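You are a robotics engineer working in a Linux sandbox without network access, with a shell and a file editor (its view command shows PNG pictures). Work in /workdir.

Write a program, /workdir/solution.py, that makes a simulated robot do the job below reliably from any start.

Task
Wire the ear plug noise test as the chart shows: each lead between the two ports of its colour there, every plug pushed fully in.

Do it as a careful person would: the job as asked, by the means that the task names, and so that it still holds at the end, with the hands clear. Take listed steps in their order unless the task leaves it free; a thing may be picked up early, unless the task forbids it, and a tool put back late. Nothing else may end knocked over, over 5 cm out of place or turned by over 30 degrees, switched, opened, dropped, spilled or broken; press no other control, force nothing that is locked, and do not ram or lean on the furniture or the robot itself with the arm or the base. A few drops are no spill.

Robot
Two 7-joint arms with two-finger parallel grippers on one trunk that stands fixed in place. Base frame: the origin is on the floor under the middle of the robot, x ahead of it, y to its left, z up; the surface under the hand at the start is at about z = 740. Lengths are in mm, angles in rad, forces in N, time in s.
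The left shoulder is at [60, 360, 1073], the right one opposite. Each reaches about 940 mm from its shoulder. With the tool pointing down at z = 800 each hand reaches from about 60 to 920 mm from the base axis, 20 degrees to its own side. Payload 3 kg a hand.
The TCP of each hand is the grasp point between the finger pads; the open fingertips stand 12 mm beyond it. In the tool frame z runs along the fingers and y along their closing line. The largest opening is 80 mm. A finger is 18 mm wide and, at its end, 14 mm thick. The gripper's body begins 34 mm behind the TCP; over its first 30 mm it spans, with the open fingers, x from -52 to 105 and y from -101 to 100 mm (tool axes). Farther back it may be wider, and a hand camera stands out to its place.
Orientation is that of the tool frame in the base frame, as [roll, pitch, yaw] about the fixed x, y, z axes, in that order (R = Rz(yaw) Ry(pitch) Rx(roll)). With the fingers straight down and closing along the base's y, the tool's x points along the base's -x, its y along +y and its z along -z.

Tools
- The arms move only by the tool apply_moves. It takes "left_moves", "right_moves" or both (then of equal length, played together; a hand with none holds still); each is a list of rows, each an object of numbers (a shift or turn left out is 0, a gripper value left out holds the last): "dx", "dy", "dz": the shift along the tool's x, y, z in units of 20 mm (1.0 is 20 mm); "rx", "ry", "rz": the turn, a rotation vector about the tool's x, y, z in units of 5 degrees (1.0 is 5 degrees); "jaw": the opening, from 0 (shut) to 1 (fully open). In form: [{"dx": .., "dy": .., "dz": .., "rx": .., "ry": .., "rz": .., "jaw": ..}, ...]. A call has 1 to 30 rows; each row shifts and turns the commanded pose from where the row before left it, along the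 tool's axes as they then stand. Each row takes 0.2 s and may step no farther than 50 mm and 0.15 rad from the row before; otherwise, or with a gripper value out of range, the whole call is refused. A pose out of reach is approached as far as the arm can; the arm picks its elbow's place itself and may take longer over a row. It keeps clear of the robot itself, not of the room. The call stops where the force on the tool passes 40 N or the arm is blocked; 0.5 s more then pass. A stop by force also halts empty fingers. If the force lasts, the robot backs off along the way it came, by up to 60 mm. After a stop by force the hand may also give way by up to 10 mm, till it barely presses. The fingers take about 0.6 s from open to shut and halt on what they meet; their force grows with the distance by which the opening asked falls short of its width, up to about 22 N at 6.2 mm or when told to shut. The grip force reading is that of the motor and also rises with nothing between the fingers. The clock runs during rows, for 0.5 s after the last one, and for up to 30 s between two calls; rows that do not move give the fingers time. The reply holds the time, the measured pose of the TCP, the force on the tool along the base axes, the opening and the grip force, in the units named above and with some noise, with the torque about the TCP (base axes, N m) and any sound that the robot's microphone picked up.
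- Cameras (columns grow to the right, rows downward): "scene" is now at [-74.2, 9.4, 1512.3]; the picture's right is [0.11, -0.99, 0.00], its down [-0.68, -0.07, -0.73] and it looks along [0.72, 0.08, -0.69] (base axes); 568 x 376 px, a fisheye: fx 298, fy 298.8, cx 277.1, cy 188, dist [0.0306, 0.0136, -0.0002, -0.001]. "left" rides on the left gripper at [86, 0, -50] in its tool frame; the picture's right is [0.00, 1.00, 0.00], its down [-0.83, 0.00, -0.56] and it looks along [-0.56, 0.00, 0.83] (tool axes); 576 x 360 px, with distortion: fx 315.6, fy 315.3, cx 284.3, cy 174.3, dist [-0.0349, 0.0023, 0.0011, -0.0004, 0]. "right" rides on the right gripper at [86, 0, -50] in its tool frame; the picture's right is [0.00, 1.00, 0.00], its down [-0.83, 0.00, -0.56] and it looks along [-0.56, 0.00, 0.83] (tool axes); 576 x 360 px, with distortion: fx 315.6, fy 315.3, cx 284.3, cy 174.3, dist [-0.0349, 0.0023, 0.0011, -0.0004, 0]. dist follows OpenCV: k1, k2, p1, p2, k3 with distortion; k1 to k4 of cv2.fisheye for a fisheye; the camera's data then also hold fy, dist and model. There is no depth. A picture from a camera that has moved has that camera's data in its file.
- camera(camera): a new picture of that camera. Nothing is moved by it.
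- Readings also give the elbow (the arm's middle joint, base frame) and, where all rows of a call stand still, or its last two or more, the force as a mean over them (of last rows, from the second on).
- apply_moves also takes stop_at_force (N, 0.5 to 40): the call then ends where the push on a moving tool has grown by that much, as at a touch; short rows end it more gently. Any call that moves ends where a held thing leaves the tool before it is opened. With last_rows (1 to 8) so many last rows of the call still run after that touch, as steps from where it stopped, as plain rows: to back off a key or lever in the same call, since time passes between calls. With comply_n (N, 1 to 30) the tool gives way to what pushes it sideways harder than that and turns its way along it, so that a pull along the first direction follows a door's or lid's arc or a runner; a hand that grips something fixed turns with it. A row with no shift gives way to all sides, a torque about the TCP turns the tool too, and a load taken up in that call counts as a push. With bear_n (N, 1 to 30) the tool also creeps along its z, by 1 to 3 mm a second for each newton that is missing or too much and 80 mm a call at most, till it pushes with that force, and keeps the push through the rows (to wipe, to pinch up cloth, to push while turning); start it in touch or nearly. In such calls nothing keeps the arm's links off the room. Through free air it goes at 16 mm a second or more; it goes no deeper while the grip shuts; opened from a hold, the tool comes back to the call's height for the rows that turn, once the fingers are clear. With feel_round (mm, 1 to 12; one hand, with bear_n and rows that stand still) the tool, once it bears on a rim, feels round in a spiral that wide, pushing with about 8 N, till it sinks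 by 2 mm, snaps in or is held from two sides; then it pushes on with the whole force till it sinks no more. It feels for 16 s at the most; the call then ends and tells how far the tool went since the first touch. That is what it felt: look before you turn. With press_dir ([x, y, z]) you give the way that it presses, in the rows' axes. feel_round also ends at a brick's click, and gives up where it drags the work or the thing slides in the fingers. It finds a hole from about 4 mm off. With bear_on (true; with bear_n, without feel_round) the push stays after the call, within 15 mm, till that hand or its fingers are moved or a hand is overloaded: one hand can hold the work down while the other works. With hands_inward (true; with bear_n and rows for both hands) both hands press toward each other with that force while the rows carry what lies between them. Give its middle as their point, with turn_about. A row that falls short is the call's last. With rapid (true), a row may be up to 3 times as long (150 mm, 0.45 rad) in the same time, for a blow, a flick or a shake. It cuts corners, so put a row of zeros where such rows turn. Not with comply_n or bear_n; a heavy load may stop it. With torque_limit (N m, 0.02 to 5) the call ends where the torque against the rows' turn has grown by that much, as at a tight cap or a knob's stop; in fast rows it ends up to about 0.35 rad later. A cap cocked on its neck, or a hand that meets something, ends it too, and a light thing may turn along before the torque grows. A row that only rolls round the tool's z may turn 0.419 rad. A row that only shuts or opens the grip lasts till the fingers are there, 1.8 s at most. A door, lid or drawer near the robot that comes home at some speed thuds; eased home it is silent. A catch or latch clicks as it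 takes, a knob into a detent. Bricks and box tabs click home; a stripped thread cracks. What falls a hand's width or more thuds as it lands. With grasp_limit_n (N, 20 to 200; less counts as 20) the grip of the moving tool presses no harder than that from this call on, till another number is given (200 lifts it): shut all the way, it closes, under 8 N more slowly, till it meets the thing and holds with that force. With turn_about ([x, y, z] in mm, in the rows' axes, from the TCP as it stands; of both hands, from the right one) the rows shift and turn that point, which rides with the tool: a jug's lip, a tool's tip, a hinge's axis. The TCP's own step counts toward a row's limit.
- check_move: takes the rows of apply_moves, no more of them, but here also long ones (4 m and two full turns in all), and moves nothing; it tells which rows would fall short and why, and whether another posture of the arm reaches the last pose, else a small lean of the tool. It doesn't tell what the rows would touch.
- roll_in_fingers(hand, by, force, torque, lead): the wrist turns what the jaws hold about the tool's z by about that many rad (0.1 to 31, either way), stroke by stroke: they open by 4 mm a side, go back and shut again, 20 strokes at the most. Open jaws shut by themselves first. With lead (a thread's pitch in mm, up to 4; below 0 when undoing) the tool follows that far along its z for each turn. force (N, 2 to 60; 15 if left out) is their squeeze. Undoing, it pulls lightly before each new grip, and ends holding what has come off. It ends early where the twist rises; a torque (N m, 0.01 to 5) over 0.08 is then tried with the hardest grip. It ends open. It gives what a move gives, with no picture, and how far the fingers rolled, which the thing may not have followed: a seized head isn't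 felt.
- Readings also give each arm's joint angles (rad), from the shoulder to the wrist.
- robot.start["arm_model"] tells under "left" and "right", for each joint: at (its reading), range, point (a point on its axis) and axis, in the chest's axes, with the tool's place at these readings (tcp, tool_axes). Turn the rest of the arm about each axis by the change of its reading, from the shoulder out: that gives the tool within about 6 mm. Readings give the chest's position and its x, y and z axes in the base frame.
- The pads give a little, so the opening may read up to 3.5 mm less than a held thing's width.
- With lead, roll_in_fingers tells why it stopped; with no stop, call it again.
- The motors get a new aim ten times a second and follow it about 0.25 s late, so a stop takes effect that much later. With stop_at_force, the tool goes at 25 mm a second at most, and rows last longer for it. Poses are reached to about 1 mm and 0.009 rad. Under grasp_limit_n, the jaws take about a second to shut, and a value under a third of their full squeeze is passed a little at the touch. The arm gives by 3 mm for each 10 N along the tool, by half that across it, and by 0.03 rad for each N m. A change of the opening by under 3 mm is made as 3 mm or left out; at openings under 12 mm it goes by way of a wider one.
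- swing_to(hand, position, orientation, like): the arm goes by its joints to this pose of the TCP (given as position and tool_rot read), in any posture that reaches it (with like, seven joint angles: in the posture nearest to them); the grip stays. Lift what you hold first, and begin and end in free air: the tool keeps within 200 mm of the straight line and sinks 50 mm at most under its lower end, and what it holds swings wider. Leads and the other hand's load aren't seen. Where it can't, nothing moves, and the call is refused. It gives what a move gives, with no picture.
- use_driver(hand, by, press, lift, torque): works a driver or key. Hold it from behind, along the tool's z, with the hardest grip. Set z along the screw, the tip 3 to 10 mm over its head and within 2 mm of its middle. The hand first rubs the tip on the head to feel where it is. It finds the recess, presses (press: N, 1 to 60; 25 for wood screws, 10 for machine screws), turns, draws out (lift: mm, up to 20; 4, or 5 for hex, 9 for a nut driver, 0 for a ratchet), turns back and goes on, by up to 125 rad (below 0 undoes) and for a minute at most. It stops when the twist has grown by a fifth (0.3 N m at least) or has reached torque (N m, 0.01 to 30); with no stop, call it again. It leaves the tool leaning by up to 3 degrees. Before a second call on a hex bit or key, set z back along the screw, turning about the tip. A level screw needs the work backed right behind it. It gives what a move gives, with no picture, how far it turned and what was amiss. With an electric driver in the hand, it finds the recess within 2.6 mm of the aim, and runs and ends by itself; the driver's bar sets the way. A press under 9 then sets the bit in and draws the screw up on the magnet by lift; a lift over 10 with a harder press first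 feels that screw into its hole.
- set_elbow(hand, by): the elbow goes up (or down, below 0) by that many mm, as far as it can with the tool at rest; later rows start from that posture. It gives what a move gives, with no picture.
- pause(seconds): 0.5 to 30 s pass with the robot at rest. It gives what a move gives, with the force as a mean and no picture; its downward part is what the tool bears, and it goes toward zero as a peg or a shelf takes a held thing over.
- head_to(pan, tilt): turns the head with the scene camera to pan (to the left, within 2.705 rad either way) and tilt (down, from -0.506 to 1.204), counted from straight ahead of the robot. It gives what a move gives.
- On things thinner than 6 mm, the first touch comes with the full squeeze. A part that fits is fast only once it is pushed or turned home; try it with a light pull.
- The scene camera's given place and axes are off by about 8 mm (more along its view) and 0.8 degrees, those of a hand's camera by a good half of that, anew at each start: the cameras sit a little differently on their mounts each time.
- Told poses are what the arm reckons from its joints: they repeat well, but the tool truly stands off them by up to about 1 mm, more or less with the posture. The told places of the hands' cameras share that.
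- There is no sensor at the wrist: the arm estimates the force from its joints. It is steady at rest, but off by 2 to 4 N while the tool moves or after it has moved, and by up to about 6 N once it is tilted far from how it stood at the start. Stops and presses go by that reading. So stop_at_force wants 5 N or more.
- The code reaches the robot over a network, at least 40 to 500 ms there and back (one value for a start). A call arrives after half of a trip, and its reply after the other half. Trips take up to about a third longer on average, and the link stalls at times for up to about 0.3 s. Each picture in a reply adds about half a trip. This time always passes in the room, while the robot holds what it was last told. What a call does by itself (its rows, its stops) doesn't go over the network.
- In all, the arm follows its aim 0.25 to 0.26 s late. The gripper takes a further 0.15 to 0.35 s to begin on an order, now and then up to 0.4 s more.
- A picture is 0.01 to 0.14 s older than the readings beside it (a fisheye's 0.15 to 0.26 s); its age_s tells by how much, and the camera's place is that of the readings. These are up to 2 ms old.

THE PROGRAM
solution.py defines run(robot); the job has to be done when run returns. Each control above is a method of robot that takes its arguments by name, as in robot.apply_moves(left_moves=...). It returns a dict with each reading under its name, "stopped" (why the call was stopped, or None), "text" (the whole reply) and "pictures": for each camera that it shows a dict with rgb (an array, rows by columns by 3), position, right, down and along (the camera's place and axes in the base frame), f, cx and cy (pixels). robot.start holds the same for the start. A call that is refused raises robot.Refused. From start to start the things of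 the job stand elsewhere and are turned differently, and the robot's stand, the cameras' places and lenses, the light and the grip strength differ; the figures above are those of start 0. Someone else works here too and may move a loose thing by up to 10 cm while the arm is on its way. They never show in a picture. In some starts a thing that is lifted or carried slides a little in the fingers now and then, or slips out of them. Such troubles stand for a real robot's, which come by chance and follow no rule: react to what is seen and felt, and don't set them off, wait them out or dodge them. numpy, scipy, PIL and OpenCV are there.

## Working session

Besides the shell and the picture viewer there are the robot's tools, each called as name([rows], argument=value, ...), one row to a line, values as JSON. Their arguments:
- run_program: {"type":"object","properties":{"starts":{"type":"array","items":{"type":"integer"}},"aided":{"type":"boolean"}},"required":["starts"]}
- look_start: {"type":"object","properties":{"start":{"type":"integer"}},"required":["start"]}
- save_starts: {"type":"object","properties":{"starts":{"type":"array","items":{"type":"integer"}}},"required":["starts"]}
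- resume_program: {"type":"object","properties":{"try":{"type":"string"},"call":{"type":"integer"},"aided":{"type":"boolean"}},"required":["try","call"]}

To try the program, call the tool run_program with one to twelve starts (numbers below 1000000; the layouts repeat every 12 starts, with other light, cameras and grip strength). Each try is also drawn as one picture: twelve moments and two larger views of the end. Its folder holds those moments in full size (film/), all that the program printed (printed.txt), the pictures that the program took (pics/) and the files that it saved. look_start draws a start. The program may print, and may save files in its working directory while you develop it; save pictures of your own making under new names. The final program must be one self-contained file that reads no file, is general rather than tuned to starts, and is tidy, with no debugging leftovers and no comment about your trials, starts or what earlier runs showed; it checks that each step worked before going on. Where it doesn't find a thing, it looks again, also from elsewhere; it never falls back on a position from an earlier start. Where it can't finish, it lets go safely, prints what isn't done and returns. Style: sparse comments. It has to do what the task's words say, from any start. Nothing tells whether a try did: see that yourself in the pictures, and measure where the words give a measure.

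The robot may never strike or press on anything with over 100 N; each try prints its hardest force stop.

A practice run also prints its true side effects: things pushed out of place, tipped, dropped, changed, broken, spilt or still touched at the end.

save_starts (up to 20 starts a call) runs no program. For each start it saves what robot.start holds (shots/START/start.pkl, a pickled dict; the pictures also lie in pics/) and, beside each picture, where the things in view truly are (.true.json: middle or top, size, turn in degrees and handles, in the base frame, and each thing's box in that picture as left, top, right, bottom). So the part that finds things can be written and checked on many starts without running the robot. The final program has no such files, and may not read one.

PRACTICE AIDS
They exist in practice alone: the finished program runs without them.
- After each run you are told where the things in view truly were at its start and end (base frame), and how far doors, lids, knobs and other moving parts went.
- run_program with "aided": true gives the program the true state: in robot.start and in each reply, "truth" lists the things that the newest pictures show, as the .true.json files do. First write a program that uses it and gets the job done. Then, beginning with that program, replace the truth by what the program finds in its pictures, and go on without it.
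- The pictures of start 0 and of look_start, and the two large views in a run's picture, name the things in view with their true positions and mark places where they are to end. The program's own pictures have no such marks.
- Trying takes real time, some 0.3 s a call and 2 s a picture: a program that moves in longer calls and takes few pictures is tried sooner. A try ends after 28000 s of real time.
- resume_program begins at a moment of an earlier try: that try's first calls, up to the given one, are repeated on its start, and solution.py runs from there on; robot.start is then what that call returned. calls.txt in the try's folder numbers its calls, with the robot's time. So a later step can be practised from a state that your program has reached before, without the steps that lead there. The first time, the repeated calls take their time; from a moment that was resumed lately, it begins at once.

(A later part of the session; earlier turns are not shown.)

```bash
cd /workdir; cat src/i_job.py
```

```text
ROUNDS = 40
MOST_SETBACKS = 8
MOST_SLIDE = 42.0
# How far to the left of a socket's place and how far above it the pin tries for the hole, in this order.
POKES = ((0, 0), (0, -2.5), (0, 2.5), (0, -5), *((side, lift) for lift in (-1.2, 1.2, -3.7) for side in (2.2, -2.2)), (0, 5), (0, -7.5))


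class Job:
    def __init__(self, robot):
        self.robot, self.hand = robot, Hand(robot, "left")
        self.mount = np.zeros(6)
        self.bench = self.table = None
        self.failures, self.presses, self.hauls, self.tried = Counter(), Counter(), Counter(), defaultdict(list)
        self.order, self.barred, self.lost = [], [], None

    def picture(self, camera="left"):
        pic = self.robot.camera(camera=camera)["pictures"][camera]
        self.shots = getattr(self, 'shots', 0) + 1; log('  picture', self.shots, camera, quiet=True)  #DBG
        pic['n'] = self.shots  #DBG
        return View(pic, self.mount if camera == "left" else np.zeros(6))

    def clear_way(self, *poses):
        shares = np.linspace(0, 1, 12)
        for a, b in zip(poses, poses[1:]):
            degs = wrist_turn(a.deg) + shares * (wrist_turn(b.deg) - wrist_turn(a.deg))
            places = a.place + np.outer(shares, b.place - a.place)
            if clearance(self.bench, places, degs, a.tilt + shares * (b.tilt - a.tilt), 80).min() < 25:
                return False
        return True

    def pass_to(self, goal, opening=None):
        """Takes the empty hand to a pose, over the devices if the straight way isn't clear."""
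        here, way = self.hand.pose, []
        if here.place[2] < TABLE + 100:
            here = shifted(here, UP * (TABLE + 100 - here.place[2]))
            self.hand.go(here)
        if not self.clear_way(here, goal):
            way = [p._replace(place=at_height(p.place, max(p.place[2], TABLE + 200))) for p in (here, goal)]
        self.hand.go(*way, goal, opening=opening)

    def free_air(self, pose):
        place = self.bench.point(self.bench.left(pose.place), max(self.bench.out(pose.place), 165), TABLE + 230)
        return drawn_in(Pose(place, pose.deg, min(pose.tilt, 20.0)))

    def swing_over(self, goal, rolled=False):
        """Takes the empty hand up into free air and from there to a pose in a fresh posture."""
        hand = self.hand
        if hand.place[2] < TABLE + 200:
            up = hand.pose._replace(place=at_height(hand.place, max(hand.place[2], TABLE + 115)))
            with suppress(Setback):
                hand.go(up, self.free_air(up))
        if not (hand.place[2] > TABLE + 135 and hand.swing(goal, rolled)):
            self.pass_to(goal)

    def travel(self, goal, opening=None):
        try:
            self.pass_to(goal, opening)
        except Setback:
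            log('  STALL in travel')  #DBG
            self.swing_over(self.free_air(goal))
            self.pass_to(goal, opening)

    def look(self, pose, opening=None):
        self.travel(drawn_in(pose), opening)
        return self.picture()

    def find_leads(self):
        Hand(self.robot, "right").go(Pose(np.array([220.0, -380.0, TABLE + 440]), 0.0, 0.0))
        self.hand.go(Pose(np.array([400.0, 380.0, TABLE + 410]), 0.0, 0.0))
        for pan, tilt in ((0.2, 0.8), (0.0, 0.9), (0.5, 0.8), (-0.4, 0.8)):
            self.robot.head_to(pan=pan, tilt=tilt)
            self.robot.pause(seconds=0.5)
            layout = rough_layout(self.picture("scene"))
            if layout:
                self.bench = Bench(layout[0] + 100 * heading(layout[1]), layout[1])
                return
        raise Setback("the leads were not found")

    def overview(self, out=170, shift=0):
        """Three pictures from above the leads."""
        bench, views, lefts = self.bench, [], np.array([-220, 0, 220]) + shift
        for left in lefts[::-1] if bench.left(self.hand.place) > 0 else lefts:
            self.swing_over(drawn_in(Pose(bench.point(left, out, TABLE + 280), bench.deg, -12.0)))
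            views.append(self.picture())
        return views

    def rings(self, view, least):
        found = find_rings(view, self.bench.middle, self.bench.deg, 440, 130, TABLE + SOCKET_HEIGHT)
        return [(view, pixel) for pixel, likeness, score in found if likeness > 0.8 and score > least]

    def find_row(self):
        """Lays the row's line through the sockets, seen from above or else from nearer by; gives the pictures from above."""
        bench, views = self.bench, self.overview()
        sightings = [s for view in views for s in self.rings(view, 0.45)]
        for (back, z), left in product(((165, 165), (115, 185), (215, 150)), (-130, 20, 170)):
            if len(sightings) < 4:
                with suppress(Setback):
                    sightings += self.rings(self.look_into(left, bench.deg, back, z), 0.45)
        if len(sightings) < 4:
            raise Setback("the devices were not found")
        log('row', len(sightings), bench.out(sighted(sightings)))  #DBG
        bench.middle = bench.point(0, np.median(bench.out(sighted(sightings))), TABLE)
        return views

    def look_into(self, left, deg, back, z):
        return self.look(Pose(self.bench.point(left, 0, TABLE + z) - back * heading(deg), deg, 25.0), 80)

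    def find_sockets(self, views):
        """Places the devices; the same sightings tell how the camera sits on the hand."""
        bench, count = self.bench, len(self.bench.sockets)
        close, sightings = [], [s for view in views for s in self.rings(view, 0.72)]
        for swing, back, z in ((20, 125, 125), (-12, 150, 150), (5, 110, 110)):
            for i, left in enumerate(np.linspace(285, -285, 6) * np.sign(bench.left(self.hand.place))):
                with suppress(Setback):
                    close.append(self.look_into(left, bench.deg + swing * (-1) ** i, back, z))
                    sightings = self.rings(close[-1], 0.72) + sightings
            level(sightings, self.mount)
            for _ in range(3):
                groups = sorted(gather(sightings), key=lambda g: -len(g[0]))[:count]
                groups.sort(key=lambda g: -bench.left(g[1]))
                places = adjust(groups, self.mount) if len(groups) > 5 else []
            log('sockets', [len(g[0]) for g in groups], 'mount', self.mount.round(5).tolist())  #DBG
            if len(places) == count and self.place_devices(dict(zip(bench.sockets, places)), close):
                return bench.align()
        raise Setback("not all sockets were found")

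    def find_again(self, device):
        """Looks round the place of a device that was moved for its free sockets."""
        bench, views = self.bench, []
        free = [s for s in device.sockets if not s.filled]
        known = [s.place for s in bench.sockets if s.device is not device]
        for side, swing in ((0, 0), (-70, 20), (70, -20), (-130, 0), (130, 0), (0, 30), (0, -30)):
            views.append(self.look_into(bench.left(device.face) + side, bench.deg + swing, 165, 165))
            groups = [g for g in gather([s for view in views for s in self.rings(view, 0.65)])
                      if np.linalg.norm(np.subtract(known, g[1]), axis=1).min() > 15
                      and np.linalg.norm(g[1] - device.face) < device.width / 2 + 110]
            if len(views) > 2 and len(groups) == len(free):
                places = adjust(sorted(groups, key=lambda g: -bench.left(g[1])))
                if self.place_devices(dict(zip(free, places)), views):
                    return
        # Cables may hide some of the sockets; those that show are taken for the nearest known ones.
        near = {s: g for s, g in product(free, groups) if np.linalg.norm(g[1] - s.place) < 25}
        if near and self.place_devices(dict(zip(near, adjust(list(near.values())))), views):
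            return
        raise Setback(f"the {device.name} was not found again")

    def place_devices(self, places, views):
        poses = {}
        for device in {s.device for s in places}:
            sockets = [s for s in device.sockets if s in places]
            found, offsets = np.array([places[s] for s in sockets]), np.array([s.offset for s in sockets], float)
            if len(sockets) > 1:
                deg = bearing(found[0] - found[-1]) - 90
            else:
                middle = found[0] - offsets[0] * heading(self.bench.deg + 90)
                deg = face_bearing(views, middle, device.width, self.bench.deg)
            faces = found - np.outer(offsets, heading(deg + 90))
            if np.abs(faces - faces.mean(0)).max() > 2.5 or abs(faces[0, 2] - TABLE - SOCKET_HEIGHT) > 3:
                return False
            poses[device] = faces.mean(0), deg
        for device, pose in poses.items():
            device.face, device.deg = pose
            log(' ', device.name, device.face, '%.1f' % device.deg)  #DBG
        return True

    def find_colours(self):
        for left, z, tilt in ((-20, 270, 52.0), (60, 290, 48.0), (-90, 290, 48.0), (0, 330, 42.0)):
            colours = read_chart(self.look(Pose(self.bench.point(left, 130, TABLE + z), self.bench.deg, tilt), 80), self.bench)
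            if colours:
                for socket, colour in zip(self.bench.sockets, colours):
                    socket.colour = colour
                return
        raise Setback("the chart could not be read")

    def back_up(self, device):
        """Slides a device against the rail behind the row, so that it can't give way to a plug.

        The fingertips push by turns at its outermost free sockets until it stands firm and square."""
        hand, bench, inward = self.hand, self.bench, heading(self.bench.deg)
        free = [s for s in device.sockets if not s.filled]
        ends = sorted({free[0], free[-1]}, key=lambda s: -bench.out(s.place))
        touches = [Pose(at_height(s.place - 15 * inward, TABLE + 49), bench.deg, 45.0) for s in ends]
        depths, firm, away = np.zeros(len(ends)), 0, 70 * UP - 45 * inward
        self.swing_over(shifted(touches[0], 170 * UP - 110 * inward), rolled=bench.left(device.face) < 0)
        self.travel(shifted(touches[0], away), 22)
        for stroke in range(12):
            i, back = stroke % len(ends), depths.min() - 11
            start = shifted(touches[i], back * inward)
            hand.go(shifted(start, 12 * UP), start, step=30)
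            hand.feel((min(depths[i] + 20, MOST_SLIDE) - back) * inward, min(21 + 5 * firm, 28), step=1.1)
            depth = (hand.place - touches[i].place) @ inward
            log('  push back', ends[i].name, 'by %.1f' % depth, bool(hand.reply['stopped']))  #DBG
            firm, depths[i] = (firm + 1) * (depth < depths[i] + 2), depth
            hand.go(shifted(start, 12 * UP), step=20)
            if firm == 4 or firm > 1 and np.ptp([bench.out(s.place) for s in ends] - depths) < 6:
                break
        hand.go(shifted(hand.pose, away))

    def prepare(self):
        self.find_leads()
        self.find_sockets(self.find_row())
        self.find_colours()
        for device in sorted(self.bench.devices, key=lambda d: -d.height):
            with suppress(Setback):
                self.back_up(device)
        self.find_sockets(self.overview())

    def come_clear(self):
        """Opens the fingers a little way above the table; if a cable hangs on them, lowers it and turns them out from under it."""
        hand, bench = self.hand, self.bench
        left, out = bench.left(hand.place), bench.out(hand.place)
        for turn in (60, -60, 0) * bool(hand.place[2] < TABLE + 200):
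            with suppress(Setback):
                hand.go(drawn_in(Pose(bench.point(left, max(out, 130), TABLE + 120), hand.pose.deg, 10.0)), opening=80)
            if not on_fingers(self.picture()):
                return
            log('  SHED', turn)  #DBG
            low = drawn_in(Pose(bench.point(left, max(out, 160), TABLE + 55), hand.pose.deg, 0.0))
            with suppress(Setback):
                hand.tow([shifted(low, 65 * UP), low, low._replace(deg=bench.deg + turn)])

    def survey(self, **where):
        bench, views = self.bench, self.overview(**where)
        self.inspect(views)
        self.table = TableMap(bench, views)
        if bench.limits is None and self.table.plugs:
            bench.limits = self.table.limits()
            log('limits', bench.limits)  #DBG

    def sight(self, view, socket):
        """How far from its known place a picture shows an empty socket, or None if it shows none there."""
        deg = socket.device.deg
        for pixel, likeness, _ in find_rings(view, socket.place, deg, 14, 22, socket.place[2]):
            off = view.on_plane(pixel, socket.place, heading(deg))[0] - socket.place
            log('  ring off left %.2f up %.2f like %.2f score %.2f' % (off @ heading(deg + 90), off[2], likeness, _))  #DBG
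            if likeness > 0.75 and np.linalg.norm(off) < 4:
                return off
        return None

    def inspect(self, views):
        """Checks that the plugs that were put in are still there, and how deep."""
        for socket in [s for s in self.bench.sockets if s.filled]:
            fits = [fit_seated(v, socket) for v in views if v.shows(socket.out(BODY), 15)]
            (off, score), empty = max(fits, key=lambda f: f[1], default=(np.zeros(3), 0)), False
            log('  inspect', socket.name, off, '%.2f' % score)  #DBG
            for side in (40, -40):
                if score < 0.42 or off[0] > 0.5:
                    with suppress(Setback):
                        above = socket.out(75) - side * heading(socket.device.deg + 90) + 135 * UP
                        view = self.look(Pose(above, socket.device.deg, 0.0))
                        off, score = fit_seated(view, socket)
                        empty = (score < 0.42 or off[0] > socket.kind.pin) and (empty or self.sight(view, socket) is not None)
                        log('  inspect closer', socket.name, off, '%.2f' % score, empty)  #DBG
            if empty or score < 0.3 and not socket.home:
                socket.filled = socket.home = socket.snapped = False
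            elif score > 0.3:
                socket.home, socket.plug_off = socket.home and off[0] < (3 if socket.snapped else 1.2), off

    def socket_for(self, plug):
        """The socket on the plug's own side, unless the other one spares dragging the lead's far end."""
        free, mate = [s for s in self.bench.pair(plug.colour) if not s.filled], self.table.mate(plug)
        if not mate:
            return min(free, key=lambda s: np.linalg.norm(s.place - plug.middle))
        own = free[int(self.bench.left(plug.middle) < self.bench.left(mate.middle))]
        return min(free, key=lambda s: strain(s, mate) + np.linalg.norm(s.place - own.place) / 75)

    def plan(self, plug):
        """A grip on the plug, or else a pinch to move it to a better place, or None."""
        table, tried, earlier = self.table, self.tried[plug.colour], self.order[:self.order.index(plug.colour)]
        goal = self.socket_for(plug).out(120)
        if times_tried(plug.middle, self.barred, 10):
< truncated lines 274-470 >
        lay, cost = plan_lay(self.table, plug, grip, self.hand.place, [])
        pose = lay if cost < 6 else grip.pose
        back = shifted(self.hand.pose, -30 * heading(self.hand.pose.deg) * (self.bench.out(self.hand.place) < 100))
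        with suppress(Setback):
            self.carry([back] + self.lane(shifted(back, 30 * UP), shifted(pose, 70 * UP), plug.colour), plug.colour)
        self.lower()

    @staticmethod
    def seat_pose(socket, behind=GRIP_BACK, tilt=GRIP_TILT):
        """The hand's pose at which a plug that it holds so far behind the nose is home."""
        return Pose(socket.out(behind) + (fingertip_drop(tilt) - socket.kind.radius) * UP, socket.device.deg, tilt)

    def aim_at(self, socket, seat):
        """Looks at the socket past the held plug; gives the seat pose that makes up for how the plug is held."""
        hand, radius = self.hand, socket.kind.radius
        inward, left, slip, off = heading(seat.deg), heading(seat.deg + 90), None, None
        for side in (0, 16, -16):
            hand.go(shifted(seat, 30 * UP - 80 * inward + side * left), step=15)
            view, usual = self.picture(), hand.place - seat.place + socket.out(BODY)
            rear, score = fit_held(view, socket.colour, usual, seat.deg, radius)
            shown = np.array([inward, left, UP]) @ (rear - usual) - 0.4 * UP
            log('  held', shown, '%.2f' % score)  #DBG
            if slip is None and score > 0.35 and -18 < shown[0] < 13 and -3.5 < shown[2] < 6.5:
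                slip = shown
            if off is None:
                off = self.sight(view, socket)
            if slip is not None and off is not None:
                break
        if slip is None:
            raise Setback(f"the {socket.colour} plug has slipped in the fingers")
        slip[0] = np.interp(slip[0], (-18, -4.5, 2, 13), (-13.5, 0, 0, 7.7))  # depth is seen poorly
        place = seat.place - slip @ np.array([inward, left, UP]) + (0 if off is None else off)
        # A rear end that sits high was lifted by its cable while the nose lay on the table.
        return Pose(place, seat.deg, seat.tilt + np.degrees(max(slip[2], 0) / BODY))

    def find_hole(self, socket, seat):
        """Feels for the hole with the pin, which ends a few mm deep in it; gives the seat pose for that hole."""
        hand, snaps, inward, left = self.hand, self.hand.snaps, heading(seat.deg), heading(seat.deg + 90)
        hand.tow([shifted(seat, -(socket.kind.pin + 14) * inward)])
        for side, lift in POKES:
            mouth = shifted(seat, side * left + lift * UP - socket.kind.pin * inward)
            hand.settle(shifted(mouth, -5 * inward))
            touched = hand.feel(min(13, socket.kind.pin + 6.5 - self.short(socket, seat)) * inward, 6, step=1)
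            depth = (hand.place - mouth.place) @ inward
            log('  poke', side, lift, 'depth %.1f side %.1f up %.1f' % (depth, (hand.place - mouth.place) @ left, (hand.place - mouth.place)[2]))  #DBG
            if touched and depth < 5 and hand.snaps == snaps:
                hand.feel(7 * inward, 9, step=1)
                touched = (hand.place - mouth.place) @ inward < min(depth + 1.8, 5)
                log('  again depth %.1f' % ((hand.place - mouth.place) @ inward), touched, 'F', np.array([inward, left, UP]) @ hand.read('contact_force'))  #DBG
            if not touched or depth >= 5 or hand.snaps > snaps:
                return shifted(seat, side * left)
            hand.go(shifted(mouth, -5 * inward))
        self.lost = socket.device
        raise Setback(f"the {socket.colour} plug missed the {socket.name} socket")

    @staticmethod
    def short(socket, seat):
        """How far short of a seat pose the hand has to stop, to keep off the device's face."""
        nearest = stand_off(seat.tilt) if socket.device.height > 100 else 15
        return max(nearest - (socket.place - seat.place) @ heading(seat.deg), 0)

    def push(self, socket, seat, snaps):
        """Pushes the held plug on until one more snap is heard, it stands firm or the hand may go no farther.

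        The hand gives way to side forces, but keeps the plug level till it is deep enough to be guided,
        and rocks a plug that sticks. Gives how far the plug then stands out."""
        hand, inward, short = self.hand, heading(seat.deg), self.short(socket, seat)
        across, end, pushes = np.array([heading(seat.deg + 90), UP]), MOST_SLIDE if short < 2 else -short, [30, 26, 22]
        for _ in range(45):
            beyond, force = (hand.place - seat.place) @ inward, hand.read("contact_force")
            log('  push', np.array([inward, heading(seat.deg + 90), UP]) @ (hand.place - seat.place), hand.reply.get('heard') or '', 'F', np.array([inward, heading(seat.deg + 90), UP]) @ force)  #DBG
            load, off = -force @ inward, across @ (hand.place - seat.place)
            slides_off = hand.opening < socket.kind.radius or beyond > 4 and off[1] > 3
            if hand.snaps > snaps or beyond > end - 0.7 or not pushes or slides_off:
                break
            play = np.array([2.5, np.interp(socket.kind.pin + min(beyond, 0), (9, 21), (0.5, 4))])
            give = np.clip(off + across @ force / 5, -play, play) - off
            if hand.feel(np.clip(min((pushes[-1] - load) / 4, end - beyond), 0.2, 3) * inward + give @ across, 30, step=4):
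                break
            if hand.snaps == snaps and load > pushes[-1] - 4 and (hand.place - seat.place) @ inward < beyond + 0.5:
                pushes.pop()
                if beyond < -1:
                    log('  rock')  #DBG
                    hand.rock(socket.place)
        proud = (seat.place - hand.place) @ inward
        hand.feel(hand.place - hand.pose.place + 0.5 * inward, 30, step=4)
        log('  pushed', socket.name, 'snap' * (hand.snaps > snaps), 'slid %.1f short %.1f' % (-proud, short), 'F', np.array([inward, heading(seat.deg + 90), UP]) @ hand.read('contact_force'))  #DBG
        if proud < -5 and not all(s.filled for s in socket.device.sockets):
            self.lost = socket.device
        socket.snapped |= hand.snaps > snaps
        return proud

    def new_grip(self, socket, proud, side, turn):
        """The pose for gripping a plug that stands out, and therefore droops, and the seat pose for that grip."""
        place, deg, tilt = self.seat_pose(socket)
        seat = Pose(place + side * heading(deg + 90) - 1.5 * UP, deg + turn, tilt)
        droop = min(0.7 * (BODY + proud) / max(socket.kind.pin - proud, 1), 5)
        return shifted(seat, -(proud + 2) * heading(seat.deg) - droop * UP), seat

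    def leave(self, socket):
        hand, inward = self.hand, heading(self.hand.pose.deg)
        hand.grip(2 * socket.kind.radius + 11)
        hand.go(shifted(hand.pose, 28 * UP - 18 * inward), shifted(hand.pose, 70 * UP - 45 * inward), step=15)

    def push_home(self, socket, seat, snaps):
        """Seats a plug that has entered its socket, taking a new grip on it if the first one doesn't do."""
        hand, width = self.hand, 2 * socket.kind.radius
        socket.filled = True
        proud = self.push(socket, seat, snaps)
        if not socket.snapped and proud > 1:
            pose, seat = self.new_grip(socket, proud, (hand.place - socket.place) @ heading(seat.deg + 90), 0)
            hand.grip(width + 9)
            hand.settle(pose)
            log('  new grip %.1f' % proud); self.picture()  #DBG
            self.take(width, socket.colour)
            self.push(socket, seat, snaps)
        socket.home = socket.snapped
        self.leave(socket)

    def plug_in(self, plug, socket, grip, back):
        """Takes the plug between the fingers to its socket, first drawing it `back`."""
        hand, seat = self.hand, self.seat_pose(socket, grip.overhang + BODY + RELIEF, grip.pose.tilt)
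        log('  grip', plug.colour, self.bench.left(grip.pose.place).round(), self.bench.out(grip.pose.place).round(), '%.0f' % grip.pose.deg, 'skew %.0f tilt %d behind %d' % (wrap(grip.pose.deg - plug.deg), grip.pose.tilt, grip.overhang + 40), '->', socket.name, 'back %.0f' % np.linalg.norm(back))  #DBG
        self.take(grip.width, plug.colour)
        snaps = hand.snaps
        try:
            free = shifted(hand.pose, 6 * UP + back)
            way = self.lane(shifted(free, 74 * UP), shifted(seat, 45 * UP - 80 * heading(seat.deg)), plug.colour)
            self.carry([free] + way, plug.colour)
            seat = self.aim_at(socket, seat)
            if self.short(socket, seat) > 0.7 * socket.kind.pin:
                raise Setback(f"the {plug.colour} plug sits too far back in the fingers")
            seat = self.find_hole(socket, seat)
        except Setback as e:  #DBG
            log('  trouble with plug in hand:', e); self.picture()  #DBG
            if hand.opening > 1:  #DBG
                self.put_down(plug, grip)  #DBG
            raise  #DBG
        except Setback:
            if hand.opening > 1:
                self.put_down(plug, grip)
            raise
        self.push_home(socket, seat, snaps)

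    def press_in(self, socket):
        """Goes back to a plug that stands out, and pushes it home and its device against the rail."""
        hand, width, (pose, seat) = self.hand, 2 * socket.kind.radius, self.new_grip(socket, *socket.plug_off)
        inward = heading(seat.deg)
        log('  press in', socket.name, socket.plug_off)  #DBG
        self.travel(shifted(pose, 70 * UP - 45 * inward), width + 11)
        hand.settle(shifted(pose, 28 * UP - 18 * inward))
        if hand.feel(18 * inward - 28 * UP, 8, step=3):
            raise Setback(f"the fingers met something at the {socket.name} socket")
        snaps = hand.snaps
        self.take(width, socket.colour)
        # A plug that was home already makes no sound; the next pictures tell.
        socket.home = self.push(socket, seat, snaps) < 4 or socket.snapped
        self.leave(socket)

    def let_go(self):
        """Opens the fingers a little, lifts them off whatever they were at, and opens them wide to shed any cable."""
        hand = self.hand
        if hand.opening < 15:
            hand.grip(hand.opening + 10)
        back = -heading(self.bench.deg) * np.clip(70 - self.bench.out(hand.place), 0, 40)
        hand.go(shifted(hand.pose, 0.15 * back + 25 * UP), shifted(hand.pose, back + 55 * UP), step=15)
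        hand.grip(80)

    def move(self, plug, hold):
        socket = self.socket_for(plug)
        self.reach_down(hold.pose, hold.opening)
        if not hold.lay:
            self.plug_in(plug, socket, hold, draw_back(self.table, plug))
            return
        self.failures[socket] += 1
        self.fetch(plug, hold)
        if hold.regrip:
            self.regrip(hold.regrip.pose)
            self.plug_in(plug, socket, hold.regrip, 0)
        else:
            self.let_go()

    def step(self):
        """Does the next thing that the pictures call for; tells whether there was any."""
        for socket in self.bench.sockets:
            if socket.filled and not socket.home and self.presses[socket] < 5:
                self.presses[socket] += 1
                self.press_in(socket)
                return True
        for colour in PIGMENTS:
            spot = self.table.hangs_at(colour)
            if spot is not None and anchor(self.bench, colour) is not None and self.hauls[colour] < 6:
                self.hauls[colour] += 1
                self.haul_in(colour, spot)
                return True
        choice = self.choose()
        if choice is None:
            self.barred.clear()
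            return False
        (plug, hold), socket = choice, self.socket_for(choice[0])
        try:
            plug, hold = self.look_closer(plug, hold)
            self.move(plug, hold)
        except Setback:
            self.failures[socket] += 3
            raise
        finally:
            self.tried[plug.colour].append(hold.pose.place)
        return True

    def recover(self, device):
        """Finds a device that has moved, and sets it against the rail again if it came forward."""
        before = [self.bench.out(s.place) for s in device.sockets]
        self.find_again(device)
        if np.max([self.bench.out(s.place) for s in device.sockets] - np.array(before)) > 3:
            self.back_up(device)
            self.find_again(device)

    def work(self):
        try:
            self.prepare()
        except Setback as trouble:
            print("Setback:", trouble)
            self.prepare()
        elsewhere, idle, setbacks = ({}, {"out": 215, "shift": 60}, {"out": 120, "shift": -60}), 0, 0
        for _ in range(ROUNDS):
            try:
                self.come_clear()
                if self.lost:
                    device, self.lost = self.lost, None
                    self.recover(device)
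                self.survey(**elsewhere[idle])
                dump(self, 'survey')  #DBG
                if all(s.home for s in self.bench.sockets):
                    return
                idle, setbacks = 0 if self.step() else idle + 1, 0
                if idle == len(elsewhere):
                    return
            except Setback as trouble:
                print("Setback:", trouble)
                log('SETBACK', trouble); self.picture()  #DBG
                with suppress(Setback):
                    self.let_go()
                setbacks += 1
                if setbacks == MOST_SETBACKS:
                    break
        self.swing_over(self.free_air(self.hand.pose))


def run(robot):
    job = Job(robot)
    try:
        job.work()
    except Setback as trouble:
        print("Gave up:", trouble)
    missing = [s.name for s in job.bench.sockets if not s.home] if job.bench else ["any socket"]
    print("Not done: no plug is seated in " + ", ".join(missing) if missing else "All eight plugs are seated.")
def dump(job, tag, M=None):  #DBG
    M = M or job.table; im = np.zeros(M.points.shape, np.float32)  #DBG
    for i, v in enumerate(M.sources): im[M.source == i] = v.sample(v.rgb, M.points[M.source == i])  #DBG
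    im[M.gap_aloft == 0] = 200  #DBG
    im = np.ascontiguousarray(np.clip(im, 0, 255).astype(np.uint8)); I = lambda p: tuple(int(round(x)) for x in M.cell(p))  #DBG
    for p in M.plugs:  #DBG
        cv2.arrowedLine(im, I(p.middle), I(p.middle + 50 * heading(p.deg)), (255, 255, 255), 1)  #DBG
        for q in p.cable[::3]: cv2.circle(im, I(q), 1, (255, 255, 255), -1)  #DBG
    job.dumps = getattr(job, 'dumps', 0) + 1; name = 'map%02d_%s' % (job.dumps, tag); cv2.putText(im, name, (90, 30), 0, 0.7, (255, 0, 255), 2)  #DBG
    cv2.imwrite(name + '.jpg', im[:340, 80:1000, ::-1]); log('MAP', name, 'clock', job.hand.reply['clock'])  #DBG
    import pickle; b = job.bench; pickle.dump(dict(middle=b.middle, deg=b.deg, devices=[(d.face, d.deg) for d in b.devices], sockets=[(s.colour, s.filled, s.home) for s in b.sockets], views=[v.pic['n'] for v in M.sources], limits=b.limits, tried=dict(job.tried), order=job.order, mount=job.mount), open(name + '.pkl', 'wb'))  #DBG
```

```bash
cd /workdir; sed -n 268,472p src/i_job.py
```

```text
    def plan(self, plug):
        """A grip on the plug, or else a pinch to move it to a better place, or None."""
        table, tried, earlier = self.table, self.tried[plug.colour], self.order[:self.order.index(plug.colour)]
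        goal = self.socket_for(plug).out(120)
        if times_tried(plug.middle, self.barred, 10):
            return None
        if earlier:
            return plan_fetch(table, table.with_arches(earlier), plug, goal, tried)
        grip = plan_grip(table, plug)
        if grip is not None and not self.hand.can_reach(grip.pose):
            grip = None
        if grip is not None and not times_tried(grip.pose.place, tried, 4):
            return grip
        return plan_fetch(table, table, plug, goal, tried) or grip

    def covers(self, colour):
        return sum(self.table.lies_on(top, colour) for top in {p.colour for p in self.table.plugs} - {colour})

    def turn(self, colour):
        """Leads are wired one at a time: those of the row's middle first, and of equals the innermost and uppermost.

        One that hangs over the edge can't wait; the row's first socket comes last, as its lead would cover the far plugs."""
        sockets, pair = self.bench.sockets, self.bench.pair(colour)
        free, at_end = [s for s in pair if not s.filled], sockets[0] in pair or sockets[-1] in pair
        depth = self.bench.out(self.table.lead(colour)).mean() + 50 * self.covers(colour)
        return self.table.hangs_at(colour) is None, free == sockets[:1], len(free), at_end, [colour] != self.order[:1], depth

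    def effort(self, plug, hold):
        """Ranks the holds on a lead's two plugs: the one that is harder to get at goes first, before it is pushed about."""
        bench, socket, mate = self.bench, self.socket_for(plug), self.table.mate(plug)
        cost = self.failures[socket] + 12 * (socket is bench.sockets[0]) + 15 * (not plug.score and bench.margin(plug.middle) < 0)
        if hold.lay:
            cost += hold.cost / 4 + bench.out(plug.middle) / 50 - 4
        if mate and mate.score:
            cost += 10 * np.clip(1 - bench.margin(mate.middle) / 30, 0, 2)
        if mate and (hold.regrip or not hold.lay):
            cost += strain(socket, mate) + 6 * (bench.out(mate.middle) < 70)
        return cost

    def choose(self):
        """The plug to go on with and what to do with it; first come those that the next lead would shut in or that bar it."""
        table = self.table
        log('options', [(p.colour[0], round(float(self.bench.left(p.middle))), round(float(self.bench.out(p.middle))), round(p.deg), int(self.covers(p.colour)), int(table.enclosed(p))) for p in table.plugs])  #DBG
        self.order = sorted({p.colour for p in table.plugs}, key=self.turn)
        for colour in list(self.order):
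            options = [(p, self.plan(p)) for p in table.plugs if p.colour == colour]
            options = [option for option in options if option[1] is not None]
            if options:
                best, later = min(options, key=lambda option: self.effort(*option)), table.without(colour).with_arches([colour])
                fetching = best[1].lay and not best[1].regrip
                for plug in sorted(table.plugs, key=lambda p: self.covers(p.colour)) if table.hangs_at(colour) is None else []:
                    waits = plug.colour == colour or fetching and table.lies_on(colour, plug.colour)
                    if not waits and len(self.tried[plug.colour]) < 5 and shut_in(table, later, plug):
                        hold = self.plan(plug)
                        if hold is not None:
                            return plug, hold
                return best
            for plug in table.neighbours(colour):
                hold = self.plan(plug) if len(self.tried[plug.colour]) < 5 else None
                if hold is not None:
                    return plug, hold
            self.order.append(self.order.pop(0))
        return None

    def look_closer(self, plug, hold):
        """Looks down on the plug and on where the fingers are to go; gives the plug and the hold on it anew."""
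        pose = hold.pose
        spot = (plug.middle + 2 * pose.place) / 3
        for height in range(110, 260, 15):
            above = Pose(at_height(spot + (80 - 0.55 * height) * heading(pose.deg), TABLE + height), pose.deg, 10.0)
            if clearance(self.bench, *above, 80) > 25:
                break
        close = TableMap(self.bench, self.table.views, self.look(above, 80))
        dump(self, 'close', close)  #DBG
        near = [p for p in close.plugs if p.colour == plug.colour and p.score
                and np.linalg.norm(p.middle - plug.middle) < (12 if plug.score else 60)]
        if near:
            self.table, plug = close, near[0]
        # A plug that is half hidden or lies askew can still be moved by its cable.
        fresh = self.plan(plug if near else plug._replace(score=0))
        if fresh is None or not near and close.at(close.gaps[plug.colour], fresh.pose.place) > 3:
            self.barred.append(plug.middle)
            raise Setback(f"the {plug.colour} lead can't be taken where it was meant to be")
        self.barred.clear()
        return plug, fresh

    def reach_down(self, pose, opening):
        """Brings the open fingers down to a pose, feeling for the table and for what lies on it."""
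        hand = self.hand
        height = next((h for h in range(45, 200, 15) if clearance(self.bench, pose.place + h * UP, *pose[1:], 80) > 25), 200)
        self.travel(shifted(pose, max(height, 90) * UP), opening)
        hand.go(shifted(pose, height * UP))
        if not hand.feel((22 - height) * UP, 9, step=10):
            hand.settle(shifted(pose, 20 * UP))
            hand.feel(-22.5 * UP, 6, step=3, ease=9.6)
        log('  down: off', hand.place - pose.place)  #DBG
        if hand.place[2] > pose.place[2] + 2.6:
            raise Setback("the fingers met something above the table")
        if pose.place[2] > TABLE + fingertip_drop(pose.tilt) + 1:
            hand.settle(pose._replace(place=at_height(pose.place, max(pose.place[2], hand.place[2] + 0.5))))

    def carry(self, way, colour, slack=CABLE_LENGTH - 65):
        """Follows poses with a lead in hand, cutting corners that its plugged end would not allow."""
        fixed, last, poses = anchor(self.bench, colour), self.hand.pose, []
        for pose in way:
            parts = int(np.linalg.norm(pose.place - last.place) / 25) + 1
            for f in np.arange(1, parts + 1) / parts:
                place = last.place + f * (pose.place - last.place)
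                if fixed is not None:
                    tether = max(slack, np.linalg.norm(self.hand.place - fixed))
                    flat = at_height(place - fixed, 0)
                    allowed = np.sqrt(max(tether**2 - (place[2] - fixed[2]) ** 2, 1))
                    place = place - flat * max(0, 1 - allowed / (np.linalg.norm(flat) + 1e-6))
                poses.append(Pose(place, wrist_turn(last.deg) + f * (wrist_turn(pose.deg) - wrist_turn(last.deg)),
                                  last.tilt + f * (pose.tilt - last.tilt)))
            last = pose
        self.hand.tow(poses + way[-1:])

    def lane(self, start, goal, colour):
        """Poses from `start` to `goal` that keep off the faces and go round the leads already in place."""
        bench = self.bench
        ends = bench.left(start.place), bench.left(goal.place)
        passed = sum(s.filled and s.colour != colour and min(ends) < bench.left(s.place) < max(ends) for s in bench.sockets)
        least = (180 if passed else 125) + max(bench.out(d.face) for d in bench.devices)
        way = [p._replace(place=bench.point(bench.left(p.place), max(least, bench.out(p.place)), p.place[2])) for p in (start, goal)]
        fixed = anchor(bench, colour)
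        if fixed is not None and passed > 2 and abs(ends[0] - bench.left(fixed)) > 130:
            wide = bench.left(fixed) + np.clip(ends[0] - bench.left(fixed), -130, 130)
            way.insert(1, start._replace(place=bench.point(wide, 310, start.place[2])))
        return [start, *way, goal]

    def take(self, width, colour):
        if not -3.6 < self.hand.grip(0) - width < 0.8:
            raise Setback(f"the {colour} lead is not in the fingers")

    def fetch(self, plug, pinch):
        """Lifts a plug and lays it where it can be gripped for its socket; the fingers end loose around it."""
        hand, bench, lay, overhang = self.hand, self.bench, pinch.lay, max(pinch.overhang, 0)
        d = lay.deg + 180 * (not pinch.forward); q = lay.place + (pinch.overhang + 25) * heading(d); log('  lay', plug.colour, 'at (%.0f, %.0f, %.0f)' % (bench.left(q), bench.out(q), wrap(d)), 'regrip' * bool(pinch.regrip))  #DBG
        log('  pinch', bench.left(pinch.pose.place).round(), bench.out(pinch.pose.place).round(), 'deg %.0f tilt %d open %.0f over %d fwd %s cost %.1f' % (pinch.pose[1:] + pinch[2:6]))  #DBG
        self.take(pinch.width, plug.colour)
        if pinch.regrip:
            lay = lay._replace(place=at_height(lay.place, pinch.pose.place[2] + 1.5))
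        hanging = overhang + RELIEF + BODY + self.socket_for(plug).kind.pin
        height = min(35 + hanging * (0.45 + overhang / 250), 150)
        if anchor(bench, plug.colour) is not None:
            height = min(height, 0.6 * (CABLE_LENGTH - overhang - 65))
        ahead = heading(lay.deg + 180 * (not pinch.forward)) * (0.45 * overhang + 10)
        way = self.lane(shifted(hand.pose, height * UP), shifted(lay, ahead + height * UP), plug.colour)
        # A cable that is let go close to the table springs up between the fingers and catches on them.
        rise = (pinch.overhang >= 0) * (12 + overhang / 4)
        try:
            self.carry(way + [shifted(lay, 0.25 * ahead + max(22, rise + 8) * UP)], plug.colour, CABLE_LENGTH - overhang - 55)
        except Setback:
            self.lower()
            raise
        self.picture()  #DBG
        hand.feel(lay.place + rise * UP - hand.pose.place, 8, step=5)
        hand.grip(pinch.width + 10)

    def haul_in(self, colour, spot):
        """Takes a lead just below the table's edge, over which its free end hangs, and swings that end up onto the table."""
        hand, bench, fixed = self.hand, self.bench, anchor(self.bench, colour)
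        deg = bench.deg + 90 * (bench.margin(spot + heading(bench.deg)) < bench.margin(spot) + 0.5)
        above = Pose(at_height(spot, TABLE + 30), deg, 10.0)
        self.travel(shifted(above, 70 * UP), 70)
        self.picture()  #DBG
        for beyond in range(16 + 5 * (self.hauls[colour] % 3), 56, 7):
            hand.go(shifted(above, -beyond * heading(deg)))
            if not hand.feel(-60 * UP, 7, step=5):
                break
        log('  haul', colour, bench.left(spot).round(), 'beyond', beyond, 'z', hand.place[2] - TABLE); self.picture()  #DBG
        if hand.place[2] > TABLE - 10 or hand.grip(0) < 1:
            raise Setback(f"the {colour} lead was not caught at the table's edge")
        side, root = (1 if bench.left(fixed) < 50 else -1), bench.left(fixed)
        top = Pose(bench.point(root + 120 * side, 90, TABLE + 220), bench.deg - 70 * side, 0.0)
        down = Pose(bench.point(root + 90 * side, 195, TABLE + 60), top.deg, 0.0)
        self.carry([shifted(hand.pose, 250 * UP), top], colour, 0)  #DBG
        self.picture(); self.picture('scene'); self.carry([down], colour, 0); self.picture(); self.picture('scene')  #DBG
        return self.let_go()  #DBG
        self.carry([shifted(hand.pose, 250 * UP), top, down], colour, 0)
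        self.let_go()

    def regrip(self, pose):
        """Leans the loose fingers into the grip for a socket, with the plug lying between them."""
        hand = self.hand
        hand.go(shifted(pose, 3 * UP), step=4)
        hand.feel(-5.5 * UP, 6, step=1)
        log('  regrip: off', hand.place - pose.place); self.picture()  #DBG
        if hand.place[2] > pose.place[2] + 2.6:
            raise Setback("the fingers met something above the table")

    def lower(self):
        """Brings what the fingers hold down to the table where they are."""
        hand = self.hand
        low = next((z for z in np.arange(TABLE + (21 if hand.opening > 6 else 45), hand.place[2], 5)
                    if clearance(self.bench, at_height(hand.place, z), *hand.pose[1:], 30) > 4), hand.place[2])
        if low < hand.place[2] - 3:
            hand.feel((low - hand.place[2]) * UP, 8, step=5)

    def put_down(self, plug, grip):
        """Lays a held plug on the table, on a free spot if there is one."""
        lay, cost = plan_lay(self.table, plug, grip, self.hand.place, [])
        pose = lay if cost < 6 else grip.pose
```

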